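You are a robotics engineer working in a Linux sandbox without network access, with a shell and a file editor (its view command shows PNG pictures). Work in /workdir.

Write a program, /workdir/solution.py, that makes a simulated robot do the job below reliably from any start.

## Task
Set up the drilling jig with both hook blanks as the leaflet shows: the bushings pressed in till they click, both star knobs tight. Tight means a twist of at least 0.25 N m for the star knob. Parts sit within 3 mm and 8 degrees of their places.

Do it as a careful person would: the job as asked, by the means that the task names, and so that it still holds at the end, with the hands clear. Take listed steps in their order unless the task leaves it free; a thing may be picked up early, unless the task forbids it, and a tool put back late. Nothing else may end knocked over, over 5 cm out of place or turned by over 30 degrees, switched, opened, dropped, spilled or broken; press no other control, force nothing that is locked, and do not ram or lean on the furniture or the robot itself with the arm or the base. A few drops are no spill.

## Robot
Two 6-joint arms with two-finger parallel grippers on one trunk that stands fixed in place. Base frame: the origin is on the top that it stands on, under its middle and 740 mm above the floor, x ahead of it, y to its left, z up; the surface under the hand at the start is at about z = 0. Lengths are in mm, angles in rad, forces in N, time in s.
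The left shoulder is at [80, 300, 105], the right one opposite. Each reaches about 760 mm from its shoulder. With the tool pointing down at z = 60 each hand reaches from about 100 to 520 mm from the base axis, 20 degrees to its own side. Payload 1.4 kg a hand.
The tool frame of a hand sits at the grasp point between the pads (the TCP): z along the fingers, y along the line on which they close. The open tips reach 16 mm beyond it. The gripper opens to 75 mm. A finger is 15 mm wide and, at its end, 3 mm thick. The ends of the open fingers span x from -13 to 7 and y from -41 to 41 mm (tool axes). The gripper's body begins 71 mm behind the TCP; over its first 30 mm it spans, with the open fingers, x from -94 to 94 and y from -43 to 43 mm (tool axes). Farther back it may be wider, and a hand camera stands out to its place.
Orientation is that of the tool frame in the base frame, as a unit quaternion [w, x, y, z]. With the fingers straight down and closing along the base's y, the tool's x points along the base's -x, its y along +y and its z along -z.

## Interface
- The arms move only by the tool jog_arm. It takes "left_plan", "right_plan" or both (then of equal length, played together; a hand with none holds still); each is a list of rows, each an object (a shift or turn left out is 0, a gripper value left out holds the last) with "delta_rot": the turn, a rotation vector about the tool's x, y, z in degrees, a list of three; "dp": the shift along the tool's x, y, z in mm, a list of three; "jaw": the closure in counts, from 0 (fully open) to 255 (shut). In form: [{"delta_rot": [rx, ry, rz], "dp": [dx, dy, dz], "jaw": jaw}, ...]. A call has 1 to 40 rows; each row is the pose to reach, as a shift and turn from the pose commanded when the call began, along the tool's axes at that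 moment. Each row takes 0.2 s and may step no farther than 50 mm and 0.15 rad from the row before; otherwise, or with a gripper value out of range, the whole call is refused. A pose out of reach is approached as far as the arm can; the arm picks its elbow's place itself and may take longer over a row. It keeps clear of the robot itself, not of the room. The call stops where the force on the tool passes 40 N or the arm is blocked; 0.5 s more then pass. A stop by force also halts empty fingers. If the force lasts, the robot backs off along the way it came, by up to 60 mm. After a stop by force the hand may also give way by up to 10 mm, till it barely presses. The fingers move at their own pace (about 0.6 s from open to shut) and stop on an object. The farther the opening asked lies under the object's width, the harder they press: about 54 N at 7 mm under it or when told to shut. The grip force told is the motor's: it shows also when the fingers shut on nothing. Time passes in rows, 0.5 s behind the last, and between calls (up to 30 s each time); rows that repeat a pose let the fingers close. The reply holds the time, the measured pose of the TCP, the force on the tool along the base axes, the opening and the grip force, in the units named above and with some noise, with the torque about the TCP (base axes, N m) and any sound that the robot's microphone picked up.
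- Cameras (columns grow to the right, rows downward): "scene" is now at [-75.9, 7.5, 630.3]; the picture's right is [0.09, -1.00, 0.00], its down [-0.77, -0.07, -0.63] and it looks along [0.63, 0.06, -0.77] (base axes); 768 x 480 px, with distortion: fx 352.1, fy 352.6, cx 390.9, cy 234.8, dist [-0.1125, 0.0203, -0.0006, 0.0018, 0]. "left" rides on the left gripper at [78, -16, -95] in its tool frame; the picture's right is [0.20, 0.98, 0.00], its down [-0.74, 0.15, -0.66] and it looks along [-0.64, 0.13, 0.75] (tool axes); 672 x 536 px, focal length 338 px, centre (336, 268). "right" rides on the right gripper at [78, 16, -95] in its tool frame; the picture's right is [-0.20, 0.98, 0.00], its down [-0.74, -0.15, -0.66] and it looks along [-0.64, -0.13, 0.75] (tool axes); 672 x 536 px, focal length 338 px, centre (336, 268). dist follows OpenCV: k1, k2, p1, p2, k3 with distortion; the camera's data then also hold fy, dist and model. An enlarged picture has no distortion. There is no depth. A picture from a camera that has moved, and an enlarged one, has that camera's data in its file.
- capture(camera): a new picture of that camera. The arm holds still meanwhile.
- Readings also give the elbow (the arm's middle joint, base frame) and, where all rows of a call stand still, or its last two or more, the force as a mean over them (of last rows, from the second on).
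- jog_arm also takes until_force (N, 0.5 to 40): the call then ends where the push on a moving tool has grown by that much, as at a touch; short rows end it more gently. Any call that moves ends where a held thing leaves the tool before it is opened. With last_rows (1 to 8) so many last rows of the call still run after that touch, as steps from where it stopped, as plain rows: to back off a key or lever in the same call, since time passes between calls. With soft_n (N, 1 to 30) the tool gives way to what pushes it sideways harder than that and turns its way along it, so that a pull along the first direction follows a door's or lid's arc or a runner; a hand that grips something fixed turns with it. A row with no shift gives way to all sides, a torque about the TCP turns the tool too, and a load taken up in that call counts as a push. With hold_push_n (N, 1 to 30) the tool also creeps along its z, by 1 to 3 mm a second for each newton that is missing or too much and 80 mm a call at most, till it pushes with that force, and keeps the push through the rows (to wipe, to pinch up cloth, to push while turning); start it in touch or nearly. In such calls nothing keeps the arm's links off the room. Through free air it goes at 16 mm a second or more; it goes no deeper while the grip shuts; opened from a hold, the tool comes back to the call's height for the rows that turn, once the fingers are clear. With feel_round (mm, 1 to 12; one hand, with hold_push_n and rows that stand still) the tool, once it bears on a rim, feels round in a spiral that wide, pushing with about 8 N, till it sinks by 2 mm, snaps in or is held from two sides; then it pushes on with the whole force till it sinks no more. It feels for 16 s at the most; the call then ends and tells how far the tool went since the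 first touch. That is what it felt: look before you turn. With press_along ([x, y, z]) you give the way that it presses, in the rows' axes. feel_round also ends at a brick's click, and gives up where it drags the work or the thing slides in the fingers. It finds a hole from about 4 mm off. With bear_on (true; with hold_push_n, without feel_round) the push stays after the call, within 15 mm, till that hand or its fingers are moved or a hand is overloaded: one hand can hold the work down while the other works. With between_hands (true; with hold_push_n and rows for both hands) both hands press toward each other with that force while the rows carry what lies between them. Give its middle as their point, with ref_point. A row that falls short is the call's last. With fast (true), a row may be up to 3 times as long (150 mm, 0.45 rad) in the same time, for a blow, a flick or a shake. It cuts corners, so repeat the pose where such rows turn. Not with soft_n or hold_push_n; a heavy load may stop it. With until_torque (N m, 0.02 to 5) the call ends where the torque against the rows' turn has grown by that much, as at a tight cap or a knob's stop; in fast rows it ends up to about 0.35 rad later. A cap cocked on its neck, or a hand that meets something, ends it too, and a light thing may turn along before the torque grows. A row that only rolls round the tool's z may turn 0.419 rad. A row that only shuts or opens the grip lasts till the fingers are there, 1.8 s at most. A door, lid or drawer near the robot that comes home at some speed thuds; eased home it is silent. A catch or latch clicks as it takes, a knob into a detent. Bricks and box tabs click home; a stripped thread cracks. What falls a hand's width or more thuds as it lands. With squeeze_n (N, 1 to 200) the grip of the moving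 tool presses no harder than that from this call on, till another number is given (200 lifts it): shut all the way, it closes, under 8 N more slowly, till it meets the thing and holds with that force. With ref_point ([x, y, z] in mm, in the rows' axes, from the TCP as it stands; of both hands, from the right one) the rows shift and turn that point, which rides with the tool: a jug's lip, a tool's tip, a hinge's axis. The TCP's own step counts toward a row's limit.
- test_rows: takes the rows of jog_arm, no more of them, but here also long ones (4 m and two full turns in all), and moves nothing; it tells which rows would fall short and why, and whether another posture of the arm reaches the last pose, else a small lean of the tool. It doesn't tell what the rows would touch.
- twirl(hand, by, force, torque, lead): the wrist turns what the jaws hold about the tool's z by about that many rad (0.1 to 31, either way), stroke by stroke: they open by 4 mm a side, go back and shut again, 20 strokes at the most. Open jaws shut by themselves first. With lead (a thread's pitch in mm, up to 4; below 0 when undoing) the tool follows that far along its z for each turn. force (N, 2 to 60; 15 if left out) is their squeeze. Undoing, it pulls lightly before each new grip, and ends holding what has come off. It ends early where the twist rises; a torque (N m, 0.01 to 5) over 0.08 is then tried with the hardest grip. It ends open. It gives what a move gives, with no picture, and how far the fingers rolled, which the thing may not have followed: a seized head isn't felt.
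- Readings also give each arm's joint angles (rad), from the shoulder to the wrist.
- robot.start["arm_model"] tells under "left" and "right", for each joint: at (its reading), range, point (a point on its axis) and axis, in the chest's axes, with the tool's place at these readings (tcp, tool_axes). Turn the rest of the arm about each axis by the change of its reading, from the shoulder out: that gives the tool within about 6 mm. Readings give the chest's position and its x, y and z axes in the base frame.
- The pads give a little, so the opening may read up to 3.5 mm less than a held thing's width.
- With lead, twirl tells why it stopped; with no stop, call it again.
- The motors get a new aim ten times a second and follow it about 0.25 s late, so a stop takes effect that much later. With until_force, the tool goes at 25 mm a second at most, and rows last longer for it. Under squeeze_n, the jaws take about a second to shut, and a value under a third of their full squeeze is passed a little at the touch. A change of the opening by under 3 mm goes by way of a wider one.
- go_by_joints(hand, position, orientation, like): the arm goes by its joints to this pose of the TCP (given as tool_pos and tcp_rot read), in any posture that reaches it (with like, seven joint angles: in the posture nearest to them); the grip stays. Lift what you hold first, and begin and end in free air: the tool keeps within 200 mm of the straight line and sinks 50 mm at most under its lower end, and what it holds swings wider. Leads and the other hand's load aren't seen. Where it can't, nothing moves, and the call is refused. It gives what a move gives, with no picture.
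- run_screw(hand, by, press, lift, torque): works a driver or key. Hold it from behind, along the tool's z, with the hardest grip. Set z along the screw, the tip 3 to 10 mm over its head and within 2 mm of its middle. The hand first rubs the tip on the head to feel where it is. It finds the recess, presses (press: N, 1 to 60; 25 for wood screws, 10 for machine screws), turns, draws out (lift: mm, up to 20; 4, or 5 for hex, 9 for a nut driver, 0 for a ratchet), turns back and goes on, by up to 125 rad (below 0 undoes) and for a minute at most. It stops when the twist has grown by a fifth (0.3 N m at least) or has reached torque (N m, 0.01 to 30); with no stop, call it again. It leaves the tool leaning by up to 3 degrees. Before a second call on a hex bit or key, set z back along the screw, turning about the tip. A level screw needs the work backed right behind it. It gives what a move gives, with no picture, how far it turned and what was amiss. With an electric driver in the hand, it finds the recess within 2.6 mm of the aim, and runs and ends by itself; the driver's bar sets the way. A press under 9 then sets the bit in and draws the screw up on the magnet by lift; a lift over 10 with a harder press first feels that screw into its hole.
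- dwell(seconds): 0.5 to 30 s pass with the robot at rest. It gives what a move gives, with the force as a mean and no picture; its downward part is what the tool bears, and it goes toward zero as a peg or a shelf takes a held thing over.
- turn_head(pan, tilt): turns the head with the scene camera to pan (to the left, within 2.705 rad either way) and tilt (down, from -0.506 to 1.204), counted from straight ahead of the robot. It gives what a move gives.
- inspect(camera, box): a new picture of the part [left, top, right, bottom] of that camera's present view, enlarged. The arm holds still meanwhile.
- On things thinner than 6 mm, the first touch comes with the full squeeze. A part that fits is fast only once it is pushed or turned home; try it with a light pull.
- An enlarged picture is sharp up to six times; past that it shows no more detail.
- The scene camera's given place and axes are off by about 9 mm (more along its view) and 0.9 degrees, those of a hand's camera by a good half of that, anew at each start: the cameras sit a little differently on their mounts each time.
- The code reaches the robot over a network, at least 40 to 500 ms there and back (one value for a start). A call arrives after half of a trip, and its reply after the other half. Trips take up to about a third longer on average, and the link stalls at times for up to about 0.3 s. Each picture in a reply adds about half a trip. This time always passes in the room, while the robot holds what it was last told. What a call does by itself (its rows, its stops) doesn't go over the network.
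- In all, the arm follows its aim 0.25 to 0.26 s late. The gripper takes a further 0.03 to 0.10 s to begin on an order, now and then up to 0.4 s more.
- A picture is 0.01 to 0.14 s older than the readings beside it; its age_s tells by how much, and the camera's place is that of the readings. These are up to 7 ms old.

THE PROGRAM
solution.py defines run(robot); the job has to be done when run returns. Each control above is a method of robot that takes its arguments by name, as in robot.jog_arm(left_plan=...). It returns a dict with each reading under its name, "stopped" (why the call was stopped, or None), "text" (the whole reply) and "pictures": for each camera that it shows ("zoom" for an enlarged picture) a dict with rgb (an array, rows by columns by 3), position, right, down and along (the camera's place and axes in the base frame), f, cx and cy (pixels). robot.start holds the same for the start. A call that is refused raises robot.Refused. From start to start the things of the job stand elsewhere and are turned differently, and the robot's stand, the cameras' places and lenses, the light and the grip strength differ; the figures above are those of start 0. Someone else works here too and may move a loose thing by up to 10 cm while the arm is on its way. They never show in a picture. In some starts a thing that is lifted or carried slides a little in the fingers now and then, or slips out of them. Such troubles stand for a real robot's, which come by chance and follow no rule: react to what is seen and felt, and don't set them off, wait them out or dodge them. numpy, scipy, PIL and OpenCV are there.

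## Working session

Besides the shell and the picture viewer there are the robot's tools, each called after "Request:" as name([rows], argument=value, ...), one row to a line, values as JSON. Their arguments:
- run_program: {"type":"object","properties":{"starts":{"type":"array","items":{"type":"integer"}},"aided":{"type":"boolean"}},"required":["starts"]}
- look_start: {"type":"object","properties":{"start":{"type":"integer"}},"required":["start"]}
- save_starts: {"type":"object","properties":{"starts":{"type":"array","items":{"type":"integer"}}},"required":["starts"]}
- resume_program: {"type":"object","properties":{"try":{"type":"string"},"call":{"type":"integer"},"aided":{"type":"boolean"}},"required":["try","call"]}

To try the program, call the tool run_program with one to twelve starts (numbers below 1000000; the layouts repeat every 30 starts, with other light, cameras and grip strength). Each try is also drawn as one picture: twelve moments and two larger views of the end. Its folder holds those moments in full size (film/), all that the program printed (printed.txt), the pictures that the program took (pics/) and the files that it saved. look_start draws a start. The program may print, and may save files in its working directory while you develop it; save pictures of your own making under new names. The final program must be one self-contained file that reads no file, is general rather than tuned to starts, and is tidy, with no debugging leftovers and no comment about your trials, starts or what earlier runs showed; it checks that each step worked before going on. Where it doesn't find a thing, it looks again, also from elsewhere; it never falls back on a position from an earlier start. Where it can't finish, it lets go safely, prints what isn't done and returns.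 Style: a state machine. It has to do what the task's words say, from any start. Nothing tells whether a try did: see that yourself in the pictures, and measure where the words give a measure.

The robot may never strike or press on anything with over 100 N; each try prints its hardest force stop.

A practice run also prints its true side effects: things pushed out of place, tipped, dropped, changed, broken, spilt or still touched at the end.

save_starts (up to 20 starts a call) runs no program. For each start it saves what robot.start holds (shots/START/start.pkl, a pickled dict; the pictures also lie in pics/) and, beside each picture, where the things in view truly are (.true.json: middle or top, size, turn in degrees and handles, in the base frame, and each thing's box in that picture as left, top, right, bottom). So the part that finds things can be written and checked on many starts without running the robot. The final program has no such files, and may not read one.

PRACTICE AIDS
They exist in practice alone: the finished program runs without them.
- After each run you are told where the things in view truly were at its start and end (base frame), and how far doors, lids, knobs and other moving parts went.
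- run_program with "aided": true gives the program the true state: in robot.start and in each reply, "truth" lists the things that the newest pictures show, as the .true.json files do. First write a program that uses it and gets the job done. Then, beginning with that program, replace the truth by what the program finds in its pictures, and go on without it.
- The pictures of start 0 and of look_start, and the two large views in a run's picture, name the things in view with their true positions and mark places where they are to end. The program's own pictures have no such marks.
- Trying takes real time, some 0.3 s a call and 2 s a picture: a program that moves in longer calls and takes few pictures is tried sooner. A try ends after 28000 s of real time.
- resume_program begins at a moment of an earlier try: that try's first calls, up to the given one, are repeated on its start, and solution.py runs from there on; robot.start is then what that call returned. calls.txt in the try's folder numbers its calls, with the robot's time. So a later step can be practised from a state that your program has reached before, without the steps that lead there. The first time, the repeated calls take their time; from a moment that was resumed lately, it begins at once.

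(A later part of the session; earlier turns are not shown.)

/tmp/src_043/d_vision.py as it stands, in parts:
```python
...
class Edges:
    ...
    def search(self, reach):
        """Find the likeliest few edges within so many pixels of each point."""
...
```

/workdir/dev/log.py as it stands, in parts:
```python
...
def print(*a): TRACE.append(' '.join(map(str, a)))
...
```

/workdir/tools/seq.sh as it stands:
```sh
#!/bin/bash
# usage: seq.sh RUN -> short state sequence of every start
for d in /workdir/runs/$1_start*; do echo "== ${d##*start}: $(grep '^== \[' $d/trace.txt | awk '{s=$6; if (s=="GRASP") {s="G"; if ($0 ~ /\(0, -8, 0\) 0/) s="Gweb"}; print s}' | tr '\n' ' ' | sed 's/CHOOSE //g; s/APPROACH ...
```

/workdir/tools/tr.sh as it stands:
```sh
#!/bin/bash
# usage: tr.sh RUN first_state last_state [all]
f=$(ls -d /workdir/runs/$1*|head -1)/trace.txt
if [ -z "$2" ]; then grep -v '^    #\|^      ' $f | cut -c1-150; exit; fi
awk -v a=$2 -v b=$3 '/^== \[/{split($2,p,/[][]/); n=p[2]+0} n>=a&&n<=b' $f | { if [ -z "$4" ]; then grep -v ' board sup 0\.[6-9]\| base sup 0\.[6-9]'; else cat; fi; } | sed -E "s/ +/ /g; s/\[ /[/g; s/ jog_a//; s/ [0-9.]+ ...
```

```bash
cd /workdir && cat src/i_sight.py; grep '^== \[' runs/049_start478/trace.txt | sed -n '50,80p' | cut -c1-120
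```

```text
# ---------------------------------------------------------------------------
# Looking
# ---------------------------------------------------------------------------

SCENE_SIZE = (768, 480)
FAINT, FAIR, SURE = 0.2, 0.42, 0.65     # scores of a find
SEEN, CLEAR = 0.5, 0.7      # the least support with which a fit counts, and one of a thing in plain view
BACKLASH = (2.5, 2.5, 2, 0.55, 0.55, 0.55)    # the least doubt of a hand's pose, in mm and degrees


class Sight:
    """Takes pictures and keeps the world and the arms' models true to them."""

    def __init__(self, link, world, arms):
        self.link, self.world, self.arms = link, world, arms
        self.wide = {}      # the latest whole view of each camera
        self.phantoms = []  # places where a closer look showed no part

    def bodies(self, arm=None, without=None):
        """All that an arm's camera, or else the scene camera, may show."""
        robot = {name: body for each in self.arms for name, body in each.limb_bodies(2 if each is arm else 4).items()}
        if arm and arm.held:
            arm.held.pose = arm.tool @ arm.hold
        return {**self.world.bodies(without), **robot, **(arm.hand_bodies() if arm else {})}

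    def closer(self, camera, point, radius):
        """An enlarged picture of what lies within the radius of a point."""
        view = self.wide[camera]
        middle, depth = view.project(point)
        size = np.array([view.width, view.height])
        half = size / 2 * np.clip(2 * radius * view.f / depth / view.height, 1 / 6, 1)
        middle = np.clip(middle, half, size - half)
        return View(self.link.enlarge(camera, (*(middle - half), *(middle + half))), view.pose)

    # The scene camera; the arms must be parked

    def locate_board(self, pan, tilt):
        """Fix the scene camera, the robot and the leaflet in the frame of the board."""
        self.link.call('turn_head', pan=pan, tilt=tilt)
        picture = self.link.enlarge('scene', (0, 0, *SCENE_SIZE))
        axes = Rotation.from_matrix(np.stack([picture['right'], picture['down'], picture['along']], 1))
        given = pose(picture['position'], axes.as_matrix())
        view = self.wide['scene'] = View(picture, given)
        view.pose = inv(find_board(view)) @ given
        fit = align_widely([view], World().bodies(), ['board', 'fittings', 'base'], (0, 0, 0), (10, 10, 10, 1, 1, 1.5),
                           riders=['table'])
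        if fit.support < SEEN:
            raise Trouble('the build board is not in view')
        view.pose = inv(fit.move) @ view.pose
        facing = turn(Z, heading(view.pose @ inv(given)))
        robot = pose((view.pose[:3, 3] - apply(facing, given[:3, 3])) * (1, 1, 0)) @ facing
        self.place_robot(robot)
        bodies, feet = self.bodies(), [f'{arm.name} foot' for arm in self.arms]
        fit = align_widely([view], bodies, feet, robot[:3, 3], (8, 8, 0.01, 0.01, 0.01, 0.8),
                           riders=set(bodies) - set(World().things))
        if fit.support > CLEAR:
            self.place_robot(fit.move @ robot)
        self.world.add('leaflet', LEAFLET, find_leaflet(view, self.bodies(without=self.world.things.get('leaflet'))))

    def place_robot(self, T):
        self.world.add('post', POST, T)
        for arm in self.arms:
            arm.model.site = T @ arm.stand
            self.world.add(f'{arm.name} pedestal', PEDESTAL, arm.model.site)
            self.world.add(f'{arm.name} foot', FOOT, arm.model.site)

    def survey(self):
        """Find the loose parts anew. A part that was seen before and is hidden now is kept."""
        world = self.world
        ahead = apply(world.things['post'].pose, (310, 0, 0))[X]
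        views = [self.closer('scene', np.array([ahead, y, BOARD_TOP]), 215) for y in (320, 0, -320)]
        earlier = world.loose()
        for part in earlier:
            world.remove(part)
        for kind in KINDS:
            self.take_stock(views, kind)
        for part in earlier:
            if self.is_missing(part.kind, part.pose):
                world.add_part(part.kind, part.pose)

    def take_stock(self, views, kind, arm=None):
        """Add the missing parts of a kind that the views show, after a closer look at any doubtful one."""
        def finds(view, colour, *near):
            return Finder(view, kind, colour, self.bodies(arm), self.world.grounds()).finds(*near)

        def trust(find):
            return find.score - 0.12 * sum(norm(find.pose[:3, 3] - place) < 25 for place in self.phantoms)

        for colour in kind.marks:
            found = [find for view in views if self.world.missing(kind) for find in finds(view, colour)]
            for find in sorted(found, key=trust, reverse=True):
                if trust(find) > FAINT and self.is_missing(kind, find.pose):
                    if find.score < SURE:
                        view = self.closer(arm.name if arm else 'scene', find.pose[:3, 3], kind.radius + 25)
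                        find = max([find, *finds(view, colour, find.pose, kind.radius + 8)], key=trust)
                    if trust(find) > FAIR:
                        self.world.add_part(kind, find.pose)

    def is_missing(self, kind, T):
        """Whether a part at this pose is one that is needed and not known yet."""
        return self.world.missing(kind) and all(gap(part.pose, T)[0] > kind.size[Y] for part in self.world.loose(kind))

    # The cameras on the hands

    def capture(self, arm):
        self.wide[arm.name] = View(self.link.capture(arm.name), arm.tool @ arm.mount)
        return self.wide[arm.name]

    def close_up(self, arm, thing, margin=12):
        self.wide[arm.name].pose = arm.tool @ arm.mount
        return self.closer(arm.name, thing.pose[:3, 3], thing.kind.radius + margin)

    def locate_fingers(self, arm):
        """Find out how the camera sits on its hand."""
        view, bodies = self.capture(arm), arm.hand_bodies()
        fit = align_widely([view], bodies, ['finger 1', 'finger -1'], view.pose[:3, 3], (4, 4, 8, 0.4, 0.4, 0.4),
                           view.pose[:3, :3], bodies)
        if fit.support < CLEAR:
            raise Trouble(f'the {arm.name} camera does not show its fingers')
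        arm.mount = inv(fit.move @ arm.tool) @ view.pose

    def register(self, arm, view, doubt):
        """The fit of the board and the jig in a view from the hand, if it can be trusted."""
        method = align if arm.model.sightings else align_widely
        fit = method([view], self.bodies(arm), self.world.landmarks(), arm.tool[:3, 3], doubt,
                     riders=self.world.bodies(without=arm.held))
        return fit if fit.support > (0.62 if doubt[0] > 4 else SEEN) and fit.count > 80 else None

    def look(self, arm):
        """A picture from the hand, with the hand located by the board and the jig in it."""
        view = self.capture(arm)
        fit = self.register(arm, view, np.clip(arm.model.doubt(arm.joints), BACKLASH, (12, 12, 10, 3.5, 3.5, 3.5)))
        if fit:
            arm.sighted(inv(fit.move) @ arm.tool, fit.information)
            view.pose = arm.tool @ arm.mount
        return view

    def locate(self, arm, part):
        """Find a loose part from the hand that hovers near it; it may have been moved."""
        def find(view, within):
            for colour in part.kind.marks:
                finder = Finder(view, part.kind, colour, self.bodies(arm, without=part), self.world.grounds(part))
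                if (finds := finder.finds(part.pose, within)) and finds[0].score > 0.75 * FAIR:
                    part.pose = finds[0].pose
                    return True
            return False

        view = self.look(arm)
        seen = find(view, 140)
        cut_off = seen and not view.inside(view.project(apply(part.pose, part.kind.bulk))[0], 0).all()
        if not (part.kind.long or cut_off):
            view = self.close_up(arm, part, 20)
            seen = find(view, part.kind.radius + 8)
        if not (seen or self.refit(arm, view, part, (2, 2, 2, 5, 5, 4), least=0.7)):
            self.forget(part)
            raise Trouble(f'the {part.kind.name} is not where it was seen')

    def forget(self, part):
        """Take back a find, and trust the next one at that place less."""
        if part in self.world.loose():
            self.phantoms.append(part.pose[:3, 3])
            self.world.remove(part)

    def refit(self, arm, view, thing, sigma, axes=np.eye(3), riders=(), spins=(np.eye(4),), least=SEEN):
        """Move a thing to where the view shows it, if it does; it may have made any of the spins."""
        bodies, names = self.bodies(arm), [rider.name for rider in riders]
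        fits = [align([view], {**bodies, thing.name: (thing.shape, thing.pose @ spin)}, [thing.name],
                      thing.pose[:3, 3], sigma, axes, names) for spin in spins]
        fit, spin = max(zip(fits, spins), key=lambda pair: pair[0].support)
        if fit.support > least:
            thing.pose = thing.pose @ spin
            for moved in (thing, *riders):
                moved.pose = fit.move @ moved.pose
            if thing is arm.held:
                arm.hold = inv(arm.tool) @ thing.pose
        return fit.support > least

    def check_hold(self, arm):
        """Find out how the part lies in the fingers."""
        view = self.close_up(arm, arm.held)
        for _ in range(4):
            before = arm.hold
            if not any(self.refit(arm, view, arm.held, sigma, arm.tool[:3, :3])
                       for sigma in ((2, 0.6, 1.5, 2, 3, 1.5), (6, 1, 5, 4, 12, 3))):
                raise Trouble(f'the {arm.held.kind.name} is not seen in the fingers')
            if gap(before, arm.hold)[0] < 0.8:
                break

    def borne_pose(self, arm):
        """Where the held part is while it bears on something, so that the arm yields unseen by its readings."""
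        view = self.capture(arm)
        fit = self.register(arm, view, BACKLASH)
        self.refit(arm, view, arm.held, (0.7, 0.3, 0.7, 1, 2, 0.5), arm.tool[:3, :3])
        return (inv(fit.move) if fit else np.eye(4)) @ arm.held.pose

== [49] call 217 t411 APPROACH left knob left lean -7 skew 0 pinch (0, 0, 5) 1 GROUND
== [50] call 222 t435 GRASP left knob left lean -7 skew 0 pinch (0, 0, 5) 1 GROUND
== [51] call 229 t452 CARRY left knob 
== [52] call 231 t455 SET_DOWN left knob 
== [53] call 237 t461 CHOOSE left knob 
== [54] call 237 t461 APPROACH left knob left lean 45 skew 0 pinch (0, 0, 5) 1 GROUND
== [55] call 240 t473 GRASP left knob left lean 46 skew 0 pinch (0, 0, 5) 1 GROUND
== [56] call 247 t487 CARRY left knob 
== [57] call 249 t493 SET_DOWN left knob 
== [58] call 255 t498 CHOOSE left knob 
== [59] call 255 t498 APPROACH left knob left lean 1 skew 0 pinch (0, 0, 5) 1 SEAT
== [60] call 258 t502 GRASP left knob left lean 0 skew 0 pinch (0, 0, 5) 1 SEAT
== [61] call 264 t516 CARRY left knob 
== [62] call 266 t522 INSERT left knob 
== [63] call 277 t542 CHECK left knob 
== [64] call 279 t542 CHOOSE left knob 
== [65] call 279 t542 RUN_DOWN left knob 
== [66] call 336 t668 CHOOSE left knob 
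== [67] call 336 t668 APPROACH right knob right lean 8 skew 0 pinch (0, 0, 5) 1 SEAT
== [68] call 340 t679 GRASP right knob right lean 8 skew 0 pinch (0, 0, 5) 1 SEAT
== [69] call 347 t691 CARRY right knob 
== [70] call 349 t695 INSERT right knob 
== [71] call 361 t728 INSERT right knob 
== [72] call 384 t785 CHECK right knob 
== [73] call 388 t785 RECOVER right knob 
== [74] call 389 t791 SURVEY right knob 
== [75] call 394 t796 CHOOSE right knob 
== [76] call 394 t796 APPROACH right knob right lean 7 skew 0 pinch (0, 0, 5) 1 SEAT
== [77] call 397 t812 RECOVER right knob 
== [78] call 398 t818 SURVEY right knob 
== [79] call 403 t823 CHOOSE right knob 
```

```bash
cd /workdir && bash tools/tr.sh 049_start478 69 73 all | cut -c1-200
```

```text
== [69] call 347 t691 CARRY right knob 
 #348 t694.4 r n9 tool [13.82 -98.5 110.39] F [-3.9, -4.7, -2.0] Tz -0.01 w 37.2 56.8 
 #349 t695.2 r n1 tool [9.24 -97.97 102.18] F [2.8, -0.4, 1.9] Tz -0.01 w 37.2 57.5 
== [70] call 349 t695 INSERT right knob 
 #350 t699.6 r n19 tool [8.95 -96.89 102.23] F [0.0, -0.1, -0.3] Tz 0.04 w 37.2 57.0 
 fit1042 352 board sup 0.85 n1027 [-0.02 -0.01 -1.01] [0.13 -0.51 0.12]
 fit1043 352 base sup 0.94 n268 [0.1 0.13 0.01] [0. 0. -0.05]
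 fit1044 353 star knob 1 sup 0.92 n100 [0.46 0.06 2.1 ] [0.46 0.12 0.37]
 fit1045 353 star knob 1 sup 0.92 n102 [-0.02 -0.01 0.03] [-0. -0. 0.01]
 #353 t704.9 r n19 {hp1.5} tool [10.29 -97.12 95.52] F [0.2, -0.5, -0.7] Tz -0.03 w 37.2 56.6 
 fit1046 355 board sup 0.85 n1019 [0.13 -0.09 -0.18] [-0.05 0.04 0.07]
 fit1047 355 star knob 1 sup 1.00 n77 [0.06 -0.06 -0.02] [-0.19 0.65 0.1 ]
 misfit [1. 9.8]
 #355 t710.9 r n25 {hp1.5} tool [11.29 -97.23 95.19] F [-1.2, -0.9, 0.0] Tz 0.03 w 37.2 57.1 
 fit1048 357 board sup 0.82 n981 [1.58 -0.34 -1.28] [0.44 0.22 0.58]
 fit1049 357 star knob 1 sup 0.97 n76 [-0.03 0.04 -0.05] [-0.34 -0.11 0.29]
 misfit [1.3 10.6]
 #357 t718.1 r n31 {hp1.5} tool [11.59 -97.52 95.12] F [0.2, -0.3, 1.7] Tz 0.05 w 37.2 57.0 
 fit1050 359 board sup 0.82 n1023 [1.88 -0.61 -1.33] [0.43 0.33 0.5 ]
 fit1051 359 star knob 1 sup 0.97 n74 [-0.09 0.04 0.05] [0. 0.11 0.75]
 misfit [1.2 10.6]
 #359 t726.6 r n37 {hp1.5} tool [12.19 -98. 95.24] F [-2.5, -1.8, -1.0] Tz 0.03 w 37.2 56.2 
 fit1052 361 board sup 0.81 n1013 [2.45 -1.17 -1.17] [0.39 0.24 0.54]
 fit1053 361 star knob 1 sup 0.93 n69 [-0.03 0.03 -0.09] [-0.19 -0.33 0.83]
 misfit [1.2 10.6]
 misfit [2.1 9.6]
 #361 t728.0 r n2 tool [13.27 -98.46 101.87] F [-4.9, -1.8, -9.3] Tz 0.0 w 37.2 56.8 
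== [71] call 361 t728 INSERT right knob 
 #362 t732.4 r n19 tool [12.98 -97.6 101.72] F [0.9, 1.4, -4.5] Tz 0.0 w 37.2 55.8 
 fit1054 364 board sup 0.73 n980 [4.94 -2.11 3.08] [0.46 1.71 0.38]
 fit1055 364 base sup 0.91 n290 [0.04 -0.04 0. ] [-0. -0. -0.01]
 fit1056 365 star knob 1 sup 0.88 n117 [0.07 -0.07 0.02] [1.08 1.28 1.45]
 #365 t733.9 r n1 tool [9.3 -96.98 101.79] F [3.4, 6.3, -6.1] Tz -0.02 w 37.2 56.1 
 #366 t738.4 r n19 tool [9.65 -102.35 103.77] F [-2.1, -1.2, -6.6] Tz 0.04 w 37.2 55.4 
 fit1057 368 board sup 0.55 n978 [2.83 -7.61 1.96] [0.88 1.4 0.76]
 fit1058 368 base sup 0.76 n286 [0.12 -0.42 0.01] [-0. -0. -0.05]
 fit1059 369 star knob 1 sup 0.90 n119 [0.12 -0.03 0.09] [-0.05 1.7 -0.05]
 #369 t743.5 r n19 {hp1.5} tool [8.57 -99.44 99.59] F [-2.2, 1.7, 1.9] Tz -0.01 w 37.2 56.5 
 fit1060 371 board sup 0.71 n934 [0.99 -1.8 1.88] [-0.17 0.9 -0.26]
 fit1061 371 star knob 1 sup 1.00 n70 [0.19 0.01 -0.11] [0.02 1.18 -0.02]
 misfit [2.3 11.6]
 #371 t749.5 r n25 {hp1.5} tool [10.42 -99.04 100.2 ] F [-4.5, -1.5, -1.7] Tz -0.01 w 37.2 56.0 
 fit1062 373 board sup 0.66 n913 [2.51 -1.51 2.93] [-0.47 1.67 -0.21]
 fit1063 373 star knob 1 sup 0.93 n71 [0.03 -0.03 0.03] [0.05 1.03 -0.16]
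 misfit [1.8 11.2]
 #373 t756.7 r n31 {hp1.5} tool [12.31 -98.65 100.43] F [-3.6, -1.3, -1.9] Tz 0.05 w 37.2 56.2 
 fit1064 375 board sup 0.71 n889 [3.58 -0.23 4.92] [-1.87 2.24 -0.06]
 fit1065 375 star knob 1 sup 0.91 n72 [0.33 0.04 -0.28] [-0.11 1.57 -0.38]
 misfit [1.3 9.7]
 #375 t765.1 r n37 {hp1.5} tool [12.83 -98.3 100.43] F [-1.0, -0.8, 0.3] Tz 0.07 w 37.2 56.8 
 fit1066 377 board sup 0.71 n881 [4.26 0.24 4.97] [-2.07 2.76 0.09]
 fit1067 377 star knob 1 sup 0.94 n76 [-0.05 -0.05 0.03] [0.32 0.51 -0.02]
 misfit [1.2 9.4]
 #377 t768.7 r n13 {hp4} tool [12.61 -98.24 99.99] F [-4.0, -3.1, 0.7] Tz 0.03 w 37.2 56.8 
 misfit [2.9 15.9]
 #378 t773.1 r n19 {hp1.5} tool [12.82 -98.3 100.46] F [0.1, -0.6, 3.0] Tz 0.03 w 37.2 56.9 
 misfit [3.1 16.4]
 #379 t778.7 r n25 {hp1.5} tool [12.82 -98.11 100.46] F [-1.0, 0.8, 2.3] Tz 0.08 w 37.2 56.5 
 misfit [3.1 16.4]
 fit1068 381 board sup 0.71 n893 [4.11 0.51 5.46] [-2.18 2.72 0.19]
 fit1069 381 star knob 1 sup 0.94 n77 [-0.03 -0. -0. ] [0.11 -0.22 -0.04]
 misfit [1. 8.9]
 #381 t782.1 r n12 {until_torque: 0.35} tool [18.88 -96.13 99.6 ] F [1.2, -0.8, 0.9] Tz 0.08 w 37.4 56.7 
 #382 t783.2 r n1 tool [16.31 -93.33 98.89] F [2.7, 1.8, 0.6] Tz 0.01 w 53.3 0.1 
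 #383 t784.4 r n3 tool [17.99 -93.77 126.86] F [-2.5, -3.3, -1.7] Tz 0.0 w 53.3 0.1 
 #384 t785.2 r n1 tool [16.75 -93.81 145.36] F [-3.7, -3.7, -2.4] Tz 0.05 w 53.3 0.0 
== [72] call 384 t785 CHECK right knob 
 fit1070 386 board sup 0.52 n619 [9.86 6.74 -4.41] [-2.21 1.58 -1.41]
 fit1071 386 base sup 0.02 n122 [-0.29 -0.3 0. ] [0. -0. -0.02]
 fit1072 387 star knob 1 sup 0.08 n161 [1.63 -3.03 1.57] [-3.13 0.35 -1.75]
 fit1073 388 board sup 0.52 n619 [0.53 0.12 -0.05] [-0.03 0.13 -0.08]
 find37 388 star knob black 3.2s | 0.21 [39.6 -160.5 26.4] t169 y148
 find38 389 star knob black
 fit1116 389 star knob 1 sup 0.13 n153 [1.98 -0.81 0.73] [-0.23 1.66 1.67]
check: the star knob is not where it was seen
== [73] call 388 t785 RECOVER right knob 
 #389 t790.8 r n1 tool [6.42 -100.57 149.96] F [-3.0, -2.4, -2.5] Tz 0.02 w 65.4 0.0 
```

```bash
cd /workdir && bash tools/tr.sh 049_start487 62 66 all | cut -c1-200
```

```text
== [62] call 299 t610 CARRY right knob 
 #300 t613.8 r n12 tool [7.78 -98.35 111.89] F [0.2, -0.9, 0.9] Tz -0.03 w 37.3 57.4 
 #301 t614.7 r n1 tool [9.01 -98.39 101.76] F [-2.6, -0.9, -1.2] Tz 0.0 w 37.3 57.9 
== [63] call 301 t615 INSERT right knob 
 #302 t619.2 r n19 tool [9.11 -99.29 100.18] F [-0.3, -0.4, -2.3] Tz -0.03 w 37.3 57.7 
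 fit855 304 board sup 0.88 n912 [-0.2 0.08 -0.39] [-0.17 -0.33 -0.17]
 fit856 304 base sup 0.99 n269 [0.08 0.12 0. ] [-0. -0. -0.05]
 fit857 305 star knob 0 sup 0.89 n101 [0.03 0.1 -0.03] [-0.17 -0.01 -0.29]
 #305 t624.8 r n19 {hp1.5} tool [9.24 -97.82 92.53] F [0.6, 0.4, 2.7] Tz 0.03 w 37.3 58.3 
 fit858 307 board sup 0.87 n903 [0.39 0.43 -0.94] [-0.14 -0.11 0.05]
 fit859 307 star knob 0 sup 0.96 n67 [0.2 0.01 -0.05] [-0.21 1.24 0.24]
 misfit [1.1 9.7]
 #307 t631.0 r n25 {hp1.5} tool [10.03 -98.52 92.41] F [0.2, 0.2, 3.1] Tz 0.01 w 37.3 58.1 
 fit860 309 board sup 0.90 n900 [1.28 -0.71 -1.2 ] [-0.04 -0.02 0.12]
 fit861 309 star knob 0 sup 0.99 n69 [0.08 -0. -0.03] [-0.08 0.14 0.32]
 misfit [1.1 9.9]
 #309 t638.4 r n31 {hp1.5} tool [11.04 -98.52 92.42] F [-0.9, -0.7, -0.5] Tz -0.03 w 37.3 57.4 
 fit862 311 board sup 0.80 n906 [2.27 -0.94 -1.3 ] [0.02 0.28 0.45]
 fit863 311 star knob 0 sup 0.99 n73 [-0.01 0.02 0.02] [0.05 -0.01 0.43]
 misfit [1. 9.8]
 #311 t647.1 r n37 {hp1.5} tool [11.14 -98.61 92.54] F [1.1, 0.1, 1.5] Tz 0.04 w 37.3 57.3 
 fit864 313 board sup 0.77 n911 [2.41 -1.07 -1.2 ] [0.14 0.26 0.56]
 fit865 313 star knob 0 sup 0.97 n72 [-0.04 -0.01 0.06] [0.05 -0.18 0.57]
 misfit [1.1 9.8]
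 misfit [2. 8.7]
 #313 t648.7 r n2 tool [11.32 -98.9 100.83] F [-2.5, 0.2, -8.4] Tz 0.01 w 37.3 56.9 
== [64] call 313 t649 INSERT right knob 
 #314 t653.2 r n19 tool [10.98 -103.58 100.86] F [1.3, 0.1, -4.0] Tz -0.01 w 37.3 57.7 
 fit866 316 board sup 0.55 n908 [6.9 -6.11 1.37] [2. 2.02 2.37]
 fit867 316 base sup 0.76 n264 [0.18 -1.61 0. ] [-0. -0. -0.23]
 fit868 317 star knob 0 sup 0.80 n106 [-0.05 -0.02 0.03] [0.07 -0.22 0.17]
 #317 t655.1 r n1 tool [8.47 -101.24 101.68] F [-1.2, -2.0, -2.2] Tz -0.03 w 37.3 57.7 
 #318 t659.7 r n19 tool [8.63 -99.03 104.25] F [-2.0, -1.7, 0.8] Tz 0.03 w 37.3 57.6 
 fit869 320 board sup 0.58 n923 [4.89 -4.78 0.66] [1.54 1.62 1.81]
 fit870 320 base sup 0.72 n279 [0.03 -0.1 0. ] [-0. -0. -1.]
 fit871 321 star knob 0 sup 0.87 n105 [-0.11 -0. 0.14] [-0.09 -0.02 -0.03]
 #321 t661.6 r n1 tool [4.9 -97.54 101.19] F [-3.8, -1.3, -1.5] Tz 0.03 w 37.3 57.1 
 #322 t666.1 r n19 tool [5.06 -97.37 101.99] F [-2.0, 0.0, -0.4] Tz -0.02 w 37.3 57.7 
 fit872 324 board sup 0.48 n925 [-0.04 -1.43 1.13] [0.04 0.07 -0.15]
 fit873 324 base sup 0.74 n286 [0.56 -1.2 0. ] [-0. -0. -0.24]
 fit874 325 star knob 0 sup 0.88 n106 [0.02 -0. 0.01] [0.03 0.17 0.03]
 #325 t671.6 r n19 {hp1.5} tool [5.07 -98.34 101.21] F [-3.9, -0.8, 0.1] Tz -0.01 w 37.3 57.5 
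 fit875 327 board sup 0.48 n931 [-0.21 -1.05 1.02] [0.1 -0.02 0.06]
 fit876 327 star knob 0 sup 0.99 n75 [0.05 0.01 -0.04] [0.13 0.12 0.24]
 misfit [3.7 17.1]
 #327 t677.9 r n25 {hp1.5} tool [5.59 -99.48 101.37] F [-3.8, 0.6, 0.8] Tz -0.03 w 37.3 57.2 
 fit877 329 board sup 0.47 n929 [0.26 -1.77 1.17] [-0.13 0.11 0.02]
 fit878 329 star knob 0 sup 0.95 n77 [0.04 -0.02 -0.05] [0.04 0.02 0.02]
 misfit [2.9 17.5]
 #329 t685.4 r n31 {hp1.5} tool [5.99 -99.96 101.68] F [-4.8, 1.0, 1.6] Tz 0.01 w 37.3 57.7 
 fit879 331 board sup 0.45 n922 [0.44 -2.59 0.77] [-0.08 -0.06 0.15]
 fit880 331 star knob 0 sup 0.96 n78 [0.01 -0.03 0. ] [0.12 0.05 0.04]
 misfit [2.5 17.9]
 #331 t694.0 r n37 {hp1.5} tool [6.99 -100.64 101.76] F [-1.4, 0.0, 2.3] Tz -0.03 w 37.3 57.5 
 fit881 333 board sup 0.45 n941 [1.52 -4.15 -0.39] [0.59 -0.24 0.9 ]
 fit882 333 star knob 0 sup 0.97 n78 [-0.04 0.01 0.05] [0.02 -0.04 0.03]
 misfit [1.3 18. ]
 misfit [1.3 18. ]
 #333 t695.6 r n2 tool [14.59 -102.3 107.03] F [-1.3, 0.7, -1.1] Tz 0.03 w 37.3 57.4 
== [65] call 333 t696 INSERT right knob 
 #334 t700.2 r n19 tool [18.05 -102.28 107.31] F [-0.8, 0.3, -2.1] Tz 0.02 w 37.3 57.3 
 fit883 336 board sup 0.65 n904 [-0.05 5.26 7.35] [-4.66 0.71 -0.71]
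 fit884 336 base sup 0.90 n276 [-0.04 -0.02 -0.02] [0. -0. -0.05]
 fit885 337 star knob 0 sup 0.82 n107 [0.02 0.04 -0.03] [-0.42 -0.15 -0.19]
 #337 t702.2 r n2 tool [8.56 -100.29 101.75] F [-0.2, -0.8, -1.2] Tz 0.0 w 37.3 57.8 
 #338 t706.7 r n19 tool [7.81 -99.72 102.41] F [2.0, 0.2, 1.4] Tz 0.01 w 37.3 57.1 
 fit886 340 board sup 0.65 n931 [-0.83 -1.34 0.53] [-0.33 -0.23 0.37]
 fit887 340 base sup 0.97 n282 [-0.04 0.04 -0.01] [-0. -0. 0.02]
 fit888 341 star knob 0 sup 0.87 n109 [-0.04 -0.01 0.05] [0.2 0.03 0.08]
 #341 t712.2 r n19 {hp1.5} tool [5.88 -101.4 91.21] F [2.8, 0.6, 3.9] Tz 0.01 w 37.3 57.7 
 fit889 343 board sup 0.65 n907 [-0.89 -0.6 -0.29] [-0.1 -0.2 -0.03]
 fit890 343 star knob 0 sup 0.97 n72 [-0.03 0.02 0.03] [0.02 -0.08 0.18]
 misfit [0.6 7.1]
 #343 t716.0 r n13 {hp4} tool [5.79 -101.65 91.14] F [0.5, 0.9, 5.6] Tz 0.0 w 37.3 57.8 
 misfit [1.8 6.7]
 fit891 345 board sup 0.65 n906 [-1. -0.75 -0.25] [0. -0.12 -0.15]
 fit892 345 star knob 0 sup 0.99 n74 [-0. 0.01 0.01] [-0.19 -0.06 0.05]
 misfit [0.6 7. ]
 #345 t719.6 r n12 {until_torque: 0.35} tool [12.51 -100.09 90.44] F [4.7, 1.5, 4.2] Tz 0.08 w 37.3 56.8 
 #346 t720.8 r n1 tool [9.82 -100.3 89.11] F [-0.2, -0.8, 0.6] Tz 0.01 w 53.1 0.0 
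 #347 t722.1 r n3 tool [7.39 -100.15 112.2 ] F [0.9, 0.0, -1.9] Tz -0.04 w 53.1 0.0 
 #348 t723.0 r n1 tool [7.64 -100.36 133.25] F [-1.6, -0.5, -1.8] Tz -0.01 w 53.1 0.1 
== [66] call 348 t723 CHECK right knob 
 fit893 350 board sup 0.34 n553 [2.66 4.02 -2.24] [-0.78 -1.12 -1.73]
 fit894 350 base sup 0.06 n119 [0.39 0.06 -0. ] [0. 0. 0.06]
 fit895 351 star knob 0 sup 0.18 n165 [4.79 -0.99 -0.63] [0.14 -1.61 -2.28]
 fit896 352 board sup 0.33 n549 [2.95 3.75 -2.37] [-0.77 -1.05 -1.78]
 find43 352 star knob black 5.7s | 0.79 [15.2 -100.6 81. ] t0 y51 | 0.54 [15.2 -100.6 81. ] t0 y51 | 0.43 [15.2 -100.6 81. ] t0 y51
 find44 353 star knob black
 fit960 353 star knob 0 sup 0.72 n161 [0.17 -2.74 -4.12] [-4.44 -0.49 0.19]
 misfit [8.3 8.6]
The right knob is not in its place yet.
```

```bash
cd /workdir && cat src/e_world.py && grep -n "KNOB" src/c_models.py | head -20 && cat > tools/knobstat.py <<'EOF'
import re,glob,sys
rows=[]
for f in sorted(glob.glob('runs/0[2-9]*_start*/trace.txt')):
    lines=open(f).read().split('\n')
    cur=None
    for l in lines:
        if l.startswith('== ['):
            p=l.split()
            if cur: rows.append(cur); cur=None
            if p[5]=='INSERT' and 'knob' in l: cur=[f.split('/')[1],p[6],[]]
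        elif cur is not None:
            m=re.search(r'hold_push_n\W+([\d.]+)',l)
            if m: cur[2].append('|p'+m.group(1))
            m=re.search(r'misfit \[\s*([-\d.]+)\s+([-\d.]+)',l)
            if m: cur[2].append('%s/%s'%m.groups())
            if 'until_torque' in l: cur[2].append('T')
    if cur: rows.append(cur)
import collections
first=[]
for r in rows:
    s=' '.join(r[2])
    n=s.count('|p1.5')
    first.append((r[1],float(r[2][1].split('/')[1]) if len(r[2])>1 and '/' in r[2][1] else -1,n))
    if n>1 or 'T' not in s: print(r[0],r[1],s[:220])
print(len(rows))
for side in ('left','right'):
    h=collections.Counter(round(v*2)/2 for s,v,n in first if s==side)
    print(side,sorted(h.items()))
EOF
python tools/knobstat.py
```

```text
# ---------------------------------------------------------------------------
# What is where
# ---------------------------------------------------------------------------

class World:
    """The things in the room, as far as they are known."""

    def __init__(self):
        self.things = {}
        self.seats = leaflet_steps()
        for name, shape in (('table', TABLE), ('board', BOARD), ('fittings', FITTINGS)):
            self.add(name, shape, np.eye(4))
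        self.add('base', BASE, BASE_PLACE)

    def add(self, name, shape, T, kind=None):
        self.things[name] = Thing(name, shape, T, kind)
        return self.things[name]

    def add_part(self, kind, T):
        name = next(name for k in range(99) if (name := f'{kind.name} {k}') not in self.things)
        return self.add(name, kind.shape, T, kind)

    def remove(self, thing):
        del self.things[thing.name]

    def bodies(self, without=None):
        return {name: (thing.shape, thing.pose) for name, thing in self.things.items() if thing is not without}

    def seated(self):
        return [seat.part for seat in self.seats if seat.part]

    def loose(self, kind=None):
        return [thing for thing in self.things.values()
                if thing.kind and kind in (None, thing.kind) and thing not in self.seated()]

    def landmarks(self):
        return ['board', 'fittings', 'base', *(part.name for part in self.seated() if not part.kind.round)]

    def host(self, seat):
        return next((other.part for other in self.seats if other.name == seat.host), self.things['base'])

    def seat_pose(self, seat):
        return self.host(seat).pose @ seat.place

    def missing(self, kind):
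        return len(self.loose(kind)) < sum(seat.kind is kind and not seat.part for seat in self.seats)

    def terrain(self, without=None, more=()):
        return Terrain({**self.bodies(without), **dict(more), 'surrounds': (SURROUNDS, np.eye(4))})

    def grounds(self, part=None):
        """What a part may lie on: the terrain with the other loose parts, whose places are less sure, and without."""
        loose = [thing.name for thing in self.loose()]
        fixed = {name: body for name, body in self.bodies(part).items() if name not in loose}
        return self.terrain(part), Terrain(fixed)


class Terrain:
    """The height of everything, as seen from far above."""

    EYE, CELL = 20000.0, 2.0

    def __init__(self, bodies):
        picture = {'rgb': np.zeros((680, 440, 3)), 'f': self.EYE / self.CELL, 'cx': 240, 'cy': 340}
        self.view = View(picture, shift(z=self.EYE) @ turn(X, 180 * DEG))
        nearness = np.maximum(Drawing(self.view, bodies).nearness, 1 / self.EYE)
        self.maps = {0: (self.EYE - 1 / nearness.astype(float)).astype(np.float32)}

    def height(self, points, margin=0):
        """The highest ground within the margin of each point, sideways; the lowest for a margin below zero."""
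        if margin not in self.maps:
            disc = cv2.getStructuringElement(cv2.MORPH_ELLIPSE, (2 * round(abs(margin) / self.CELL) + 1,) * 2)
            self.maps[margin] = (cv2.dilate if margin > 0 else cv2.erode)(self.maps[0], disc)
        scale = self.view.f / (self.EYE - points[..., 2])
        u = np.clip(points[..., 0] * scale + self.view.centre[0] + 0.5, 0, self.view.width - 1)
        v = np.clip(self.view.centre[1] + 0.5 - points[..., 1] * scale, 0, self.view.height - 1)
        return self.maps[margin][v.astype(int), u.astype(int)]

    def room(self, points, sideways, below):
        """By how much the lowest of the points clears the margins; below zero it does not."""
        return (points[..., 2] - self.height(points, sideways)).min(-1) - below


236:KINDS = PLATE, BLANK, BAR, BUSHING, KNOB = nest_plate(), hook_blank(), guide_bar(), drill_bushing(), star_knob()
266:        if self.kind is KNOB:
279:        *(Seat(f'{name} knob', KNOB, 'base', shift(STUD_X, STUD_Y * s, 70.5), 12, THREAD_LENGTH, (8, 13))
020_start1 left |p1.5 3.5/13.2 |p1.5 0.5/8.2 |p4 1./6.3 0.6/8.2 T
020_start1 right |p1.5 2.2/13.4 |p1.5 0.8/8.8 |p4 1.1/8.2 0.9/8.9 T
020_start5 left 
020_start5 left |p1.5 28.1/42.7 28.1/42.7
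020_start5 left 
027_start34 left |p1.5 3.3/13.1 |p1.5 0.7/8.1 |p4 0.8/6.6 0.8/8.1 T
027_start34 right |p1.5 0.5/11.3 |p1.5 0.7/8.6 |p4 0.6/7.7 0.7/8.4 T
027_start7 left |p1.5 2.1/13.8 |p1.5 0.6/9.1 |p4 1.1/8.4 0.6/9.1 T
033_start23 left |p1.5 1.6/13.5 |p1.5 0.9/9.4 |p4 0.2/8. 0.9/9.3 T
033_start23 right |p1.5 1.5/13.5 |p1.5 0.8/8.6 |p4 1.1/7.3 0.9/8.6 T
033_start26 right |p1.5 2.3/13. |p1.5 1.1/8.4 |p4 0.7/7.8 1.2/8.5 T
033_start29 right |p1.5 1.2/10. |p1.5 0.8/10.1 |p1.5 0.9/10.5 |p1.5 0.8/10.4 1.6/8.8
033_start29 right |p1.5 0.8/9.7 |p1.5 0.8/10. |p1.5 0.8/10.1 |p1.5 0.8/10.2 0.7/9.8
035_start93 left |p1.5 2.8/13.4 |p1.5 0.7/8.8 |p4 1.7/7.7 0.7/8.9 T
038_start181 right |p1.5 1.8/13.8 |p1.5 0.9/9. |p4 0.7/8.1 0.8/9.1 T
041_start334 left |p1.5 1.2/11.2 |p1.5 0.3/7.8 |p4 0.7/5.9 0.3/7.7 T
041_start337 left |p1.5 1.2/13.7 |p1.5 0.7/9. |p4 1.1/8.1 0.7/9.1 T
041_start338 right |p1.5 3./13.3 |p1.5 0.6/8.1 |p4 1.8/7.3 0.7/8.2 T
041_start342 right |p1.5 2.9/13.3 |p1.5 0.7/8.2 |p4 1.1/6.6 0.7/8.2 T
041_start347 left |p1.5 3.7/13.1 |p1.5 0.6/7.8 |p4 0.6/6.1 0.6/7.9 T
041_start347 right |p1.5 1.2/11.6 |p1.5 1.2/11.7 |p1.5 1.2/11.7 |p1.5 1.2/11.6 0.9/10.5
041_start347 right |p1.5 1.2/11.4 |p1.5 1.2/11.4 |p1.5 1.1/11.3 |p1.5 1.1/11.2 1.5/11.5
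041_start347 right |p1.5 2.1/15.4 |p1.5 1.2/10.3 |p1.5 1.2/10.3 |p1.5 1.2/10.2 0.9/10.
041_start347 right |p1.5 2.8/14.8 |p1.5 1.2/10. |p1.5 1.3/10.5 |p1.5 1.4/10.6 0.8/10.1
041_start350 right |p1.5 1.6/13.4 |p1.5 1./8.6 |p4 1.3/7.1 1.1/8.6 T
042_start370 left |p1.5 2.5/12.9 |p1.5 0.5/8.1 |p4 1.1/7.1 0.4/8.1 T
042_start374 left |p1.5 1.2/9.6 |p4 1.3/8.9 1.2/9.6 1.3/8.9
049_start402 right |p1.5 1.2/12.7 |p1.5 0.9/8.9 |p4 0.4/7.7 1./9. T
049_start449 right |p1.5 1./10.4 |p1.5 0.8/10.1 |p1.5 0.7/10.2 |p1.5 0.8/10.4 0.6/9.5
049_start449 right |p1.5 0.6/11.4 |p1.5 0.9/10.6 |p1.5 0.9/10.6 |p1.5 0.9/10.7 0.5/10.4
049_start478 right |p1.5 1./9.8 |p1.5 1.3/10.6 |p1.5 1.2/10.6 |p1.5 1.2/10.6 2.1/9.6
049_start478 right |p1.5 2.3/11.6 |p1.5 1.8/11.2 |p1.5 1.3/9.7 |p1.5 1.2/9.4 |p4 2.9/15.9 |p1.5 3.1/16.4 |p1.5 3.1/16.4 1./8.9 T
049_start487 right |p1.5 1.1/9.7 |p1.5 1.1/9.9 |p1.5 1./9.8 |p1.5 1.1/9.8 2./8.7
049_start487 right |p1.5 3.7/17.1 |p1.5 2.9/17.5 |p1.5 2.5/17.9 |p1.5 1.3/18. 1.3/18.
049_start487 right |p1.5 6.2/14.8 |p1.5 3.5/15. |p1.5 2.4/15.7 |p1.5 1.1/16.6 1.1/16.6
211
left [(-1.0, 2), (7.5, 5), (8.0, 21), (8.5, 41), (9.0, 26), (9.5, 2), (11.0, 1), (13.0, 4), (13.5, 3), (14.0, 1), (42.5, 1)]
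right [(5.0, 1), (7.0, 3), (7.5, 2), (8.0, 31), (8.5, 29), (9.0, 11), (9.5, 7), (10.0, 2), (10.5, 1), (11.5, 5), (12.5, 1), (13.0, 1), (13.5, 5), (14.0, 1), (15.0, 2), (15.5, 1), (17.0, 1)]
```

```bash
cd /workdir && sed -n 236,282p src/c_models.py; for r in 033_start29 041_start347 049_start449 042_start374; do echo "== $r"; bash tools/seq.sh ${r%%_*} | grep "== ${r##*start}:" | cut -c1-200; done; grep -n '^== \[' runs/049_start449/trace.txt | grep 'right knob' | head -20
```

```text
KINDS = PLATE, BLANK, BAR, BUSHING, KNOB = nest_plate(), hook_blank(), guide_bar(), drill_bushing(), star_knob()


@dataclass(eq=False)
class Thing:
    name: str
    shape: Shape
    pose: np.ndarray
    kind: Kind = None


@dataclass(eq=False)
class Seat:
    """A place in the jig, given in the frame of the base or of the part that carries it."""
    name: str
    kind: Kind
    host: str
    place: np.ndarray
    entry: float        # how far over its place the part first meets the jig
    let_go: float = 0.0  # how far over its place the fingers have to leave it
    leeway: tuple = (3, 3)  # how far beside and over its place it may then seem to lie
    part: Thing = None
    done: bool = False
    fast: bool = False  # whether a bushing has clicked, or a knob is tight

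    @property
    def lack(self):
        """What the part of this seat has yet to be, if anything."""
        if not self.part:
            return 'in place'
        if self.kind is KNOB:
            return None if self.done and self.fast else 'tight'
        return None if self.done else 'pressed home'


def leaflet_steps():
    """The seats in the leaflet's order, the left one of a pair first."""
    sides = (('left', 1), ('right', -1))
    return [
        Seat('nest plate', PLATE, 'base', shift(STUD_X + 8, 0, 33) @ turn(Z, -90 * DEG), 41, 4),
        *(Seat(f'{name} blank', BLANK, 'nest plate', shift(-43 * s, 0, 5.5), 8, 0.5) for name, s in sides),
        Seat('guide bar', BAR, 'base', shift(STUD_X, 0, 53) @ turn(Z, -90 * DEG), 22),
        *(Seat(f'{name} bushing', BUSHING, 'guide bar', shift(-43 * s, 0, 5), 9, 0, (3, 7)) for name, s in sides),
        *(Seat(f'{name} knob', KNOB, 'base', shift(STUD_X, STUD_Y * s, 70.5), 12, THREAD_LENGTH, (8, 13))
          for name, s in sides)]


== 033_start29
== 29: ORIENTSAGCIKAGCIKAGCIKAGCIKAGCIKAGCIKAGCIKWAGCIIIKWTTTTFINISH 
== 041_start347
== 347: ORIENTSAGCIKAGCIKAGCDAGCIKAGCIKAGCIKAGCIKAGCIKWAGCIIIIRCDAAGCIKWTTTTFINISH 
== 049_start449
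== 449: ORIENTSAGCIKAGCIKAGCIKAGCIKAGCIKAGCIKPRESSKAGCIKWAGCIIIKWTTTTFINISH 
== 042_start374
== 374: ORIENTSAGCIKAGCDAGCIKAGCIKAGCIKAGCIKAGCIKAGCIIKWSEARCHAAAAGCDAGCDAGCIKWTTTTFINISH 
615:== [50] call 286 t585 APPROACH right knob right lean 8 skew 0 pinch (0, 0, 5) 1 SEAT
622:== [51] call 290 t596 GRASP right knob right lean 8 skew 0 pinch (0, 0, 5) 1 SEAT
630:== [52] call 297 t610 CARRY right knob 
633:== [53] call 299 t614 INSERT right knob 
656:== [54] call 311 t647 INSERT right knob 
679:== [55] call 323 t681 INSERT right knob 
697:== [56] call 334 t702 CHECK right knob 
703:== [57] call 336 t702 CHOOSE right knob 
704:== [58] call 336 t702 RUN_DOWN right knob 
767:== [59] call 394 t832 CHOOSE right knob 
794:== [61] call 415 t875 CHOOSE right knob 
838:== [65] call 447 t941 CHOOSE right knob 
```

```bash
cd /workdir && a=$(grep '^== \[' runs/049_start449/trace.txt | grep 'INSERT right knob' | head -1 | sed -E 's/== \[([0-9]+)\].*/\1/'); bash tools/tr.sh 049_start449 $a $((a+4)) all | cut -c1-170 | head -90; cat dev/knobs.py
```

```text
== [53] call 299 t614 INSERT right knob 
 #300 t618.4 r n19 tool [8.9 -99.92 100.13] F [-1.0, -0.5, -1.3] Tz -0.05 w 37.4 53.3 
 fit784 302 board sup 0.79 n966 [0.83 -0.27 -1.12] [-0. -0.31 -0.11]
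 fit785 302 base sup 0.91 n270 [0.25 -0.14 0.01] [0. 0. -0.15]
 fit786 303 star knob 1 sup 0.84 n104 [-0.14 0.03 0.18] [0.03 -0.02 -0.06]
 #303 t623.8 r n19 {hp1.5} tool [7.68 -100.08 93.48] F [-1.3, -0.8, -0.9] Tz -0.04 w 37.4 53.2 
 fit787 305 board sup 0.80 n957 [-0.24 0.01 -0.55] [-0.05 -0.39 0.01]
 fit788 305 star knob 1 sup 0.94 n69 [0.13 0.01 -0.05] [-0.06 0.45 -0.03]
 misfit [1. 10.4]
 #305 t629.9 r n25 {hp1.5} tool [8.41 -100.1 93.04] F [-2.7, -2.1, -2.5] Tz -0.05 w 37.2 53.5 
 fit789 307 board sup 0.79 n976 [0.29 -0.1 -0.67] [0.11 -0.14 0.27]
 fit790 307 star knob 1 sup 0.97 n69 [0.02 0.01 -0.02] [-0.04 0.43 -0.27]
 misfit [0.8 10.1]
 #307 t637.3 r n31 {hp1.5} tool [8.5 -99.9 93.13] F [-4.7, -3.8, -3.4] Tz -0.05 w 37.2 53.6 
 fit791 309 board sup 0.79 n969 [0.3 0.05 -0.61] [0.19 -0.23 0.22]
 fit792 309 star knob 1 sup 0.95 n66 [0.01 0.01 -0.04] [-0.33 -0.11 -0.41]
 misfit [0.7 10.2]
 #309 t645.8 r n37 {hp1.5} tool [8.7 -100.3 93.11] F [-3.6, -3.2, -2.3] Tz -0.04 w 37.2 53.7 
 fit793 311 board sup 0.80 n984 [0.53 -0.42 -0.83] [0.18 -0.26 0.3 ]
 fit794 311 star knob 1 sup 0.97 n70 [0.04 -0.02 -0.04] [-0.05 -0.08 -0.65]
 misfit [0.8 10.4]
 misfit [0.6 9.5]
 #311 t647.4 r n2 tool [10.52 -99.21 101.38] F [-0.2, 0.2, -1.4] Tz -0.03 w 37.2 53.3 
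== [54] call 311 t647 INSERT right knob 
 #312 t651.9 r n19 tool [10.3 -99.39 103. ] F [1.1, 1.6, 0.1] Tz 0.01 w 37.2 53.4 
 fit795 314 board sup 0.80 n998 [0.12 -0.17 -0.82] [0.23 -0.29 0.19]
 fit796 314 base sup 0.91 n281 [0.11 -0.08 0.01] [0. 0. -0.01]
 fit797 315 star knob 1 sup 0.85 n112 [0.03 0.03 -0.1 ] [0.22 0. -0.22]
 #315 t657.3 r n19 {hp1.5} tool [8.18 -100.21 95.01] F [1.0, 0.5, 0.9] Tz -0.01 w 37.2 53.5 
 fit798 317 board sup 0.78 n984 [-0.04 0.22 0.02] [-0. -0.03 0.18]
 fit799 317 star knob 1 sup 0.99 n73 [0.04 -0.01 0.02] [-0.25 0.12 -0.03]
 misfit [0.6 11.4]
 #317 t663.5 r n25 {hp1.5} tool [8.59 -99.91 93.74] F [-4.2, -4.9, -2.9] Tz 0.01 w 37.2 53.6 
 fit800 319 board sup 0.77 n977 [0.45 -0.09 -0.19] [-0.02 0.03 0.23]
 fit801 319 star knob 1 sup 0.97 n67 [0.1 0.01 -0.03] [-0.05 0.96 -0.26]
 misfit [0.9 10.6]
 #319 t670.8 r n31 {hp1.5} tool [8.7 -100.22 93.72] F [2.9, 0.6, 3.3] Tz 0.0 w 37.2 53.0 
 fit802 321 board sup 0.75 n986 [0.55 -0.4 -0.19] [0.04 0.02 0.31]
 fit803 321 star knob 1 sup 0.97 n72 [-0.04 0.05 -0.03] [-0.14 -0.2 -0.15]
 misfit [0.9 10.6]
 #321 t679.4 r n37 {hp1.5} tool [8.91 -100.14 93.54] F [-3.0, -1.5, -0.2] Tz 0.0 w 37.2 53.2 
 fit804 323 board sup 0.75 n967 [0.78 -0.38 -0.37] [0.1 0.08 0.32]
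 fit805 323 star knob 1 sup 0.97 n73 [0.03 0. -0.06] [-0.13 -0.04 -0.21]
 misfit [0.9 10.7]
 misfit [0.5 10.4]
 #323 t681.0 r n2 tool [9.92 -99.32 100.55] F [-0.1, 0.3, -1.9] Tz 0.03 w 37.2 53.8 
== [55] call 323 t681 INSERT right knob 
 #324 t685.4 r n19 tool [11.41 -99.14 102.94] F [-0.9, -0.8, -1.0] Tz -0.03 w 37.2 53.8 
 fit806 326 board sup 0.78 n984 [0.34 -0.46 0.62] [0.04 0.13 0.15]
 fit807 326 base sup 0.92 n270 [0.03 0. 0.01] [-0. 0. -0.02]
 fit808 327 star knob 1 sup 0.87 n119 [0.04 -0.08 0.01] [0.51 0.63 0.05]
 #327 t690.8 r n19 {hp1.5} tool [8.19 -100.08 92.62] F [-1.6, -1.1, -0.4] Tz 0.02 w 37.2 53.3 
 fit809 329 board sup 0.77 n948 [0.37 0.23 -0.37] [-0.17 0.18 -0.07]
 fit810 329 star knob 1 sup 0.96 n67 [0.05 -0.01 0.19] [-0.14 1.35 0.01]
 misfit [0.7 9.5]
 #329 t694.6 r n13 {hp4} tool [8.29 -100.28 92.27] F [-3.7, -1.6, 1.8] Tz 0.0 w 37.2 53.1 
 misfit [0.3 8.7]
 fit811 331 board sup 0.75 n947 [0.48 -0.07 -0.72] [-0.2 0.13 -0.08]
 fit812 331 star knob 1 sup 0.96 n68 [0.02 -0. -0.01] [-0.02 0.25 -0.09]
 misfit [0.7 9.5]
 #331 t698.1 r n12 {until_torque: 0.35} tool [9.75 -96.45 91.94] F [4.7, 4.0, 9.2] Tz 0.04 w 37.2 53.0 
 #332 t699.2 r n1 tool [8.96 -97.04 89.72] F [0.9, -0.6, 0.6] Tz 0.03 w 53.3 0.1 
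 #333 t700.5 r n3 tool [8.2 -98.67 114. ] F [-2.8, -2.2, -2.5] Tz 0.01 w 53.3 0.0 
 #334 t701.6 r n2 tool [8.36 -97.7 133. ] F [3.1, 2.9, 0.5] Tz 0.04 w 53.3 0.0 
== [56] call 334 t702 CHECK right knob 
 fit813 336 board sup 0.89 n594 [0.68 0.58 1.39] [0.42 0.38 -0.43]
 fit814 336 base sup 1.00 n123 [-0.45 0.22 0. ] [0. -0. 0.42]
 fit815 337 star knob 1 sup 0.71 n159 [0.31 0.23 0.38] [0.58 0.42 0.19]
 misfit [0.2 8. ]
 misfit [0.2 8. ]
== [57] call 336 t702 CHOOSE right knob 
# ---- development only: just set the two knobs onto their studs
_orient = Job.orient
def orient(self):
    for seat in self.world.seats[:6]: seat.done = True
    return _orient(self)
Job.orient = orient
Job.run_down = lambda self: self.step_done()
Job.tighten = lambda self: State.FINISH
```

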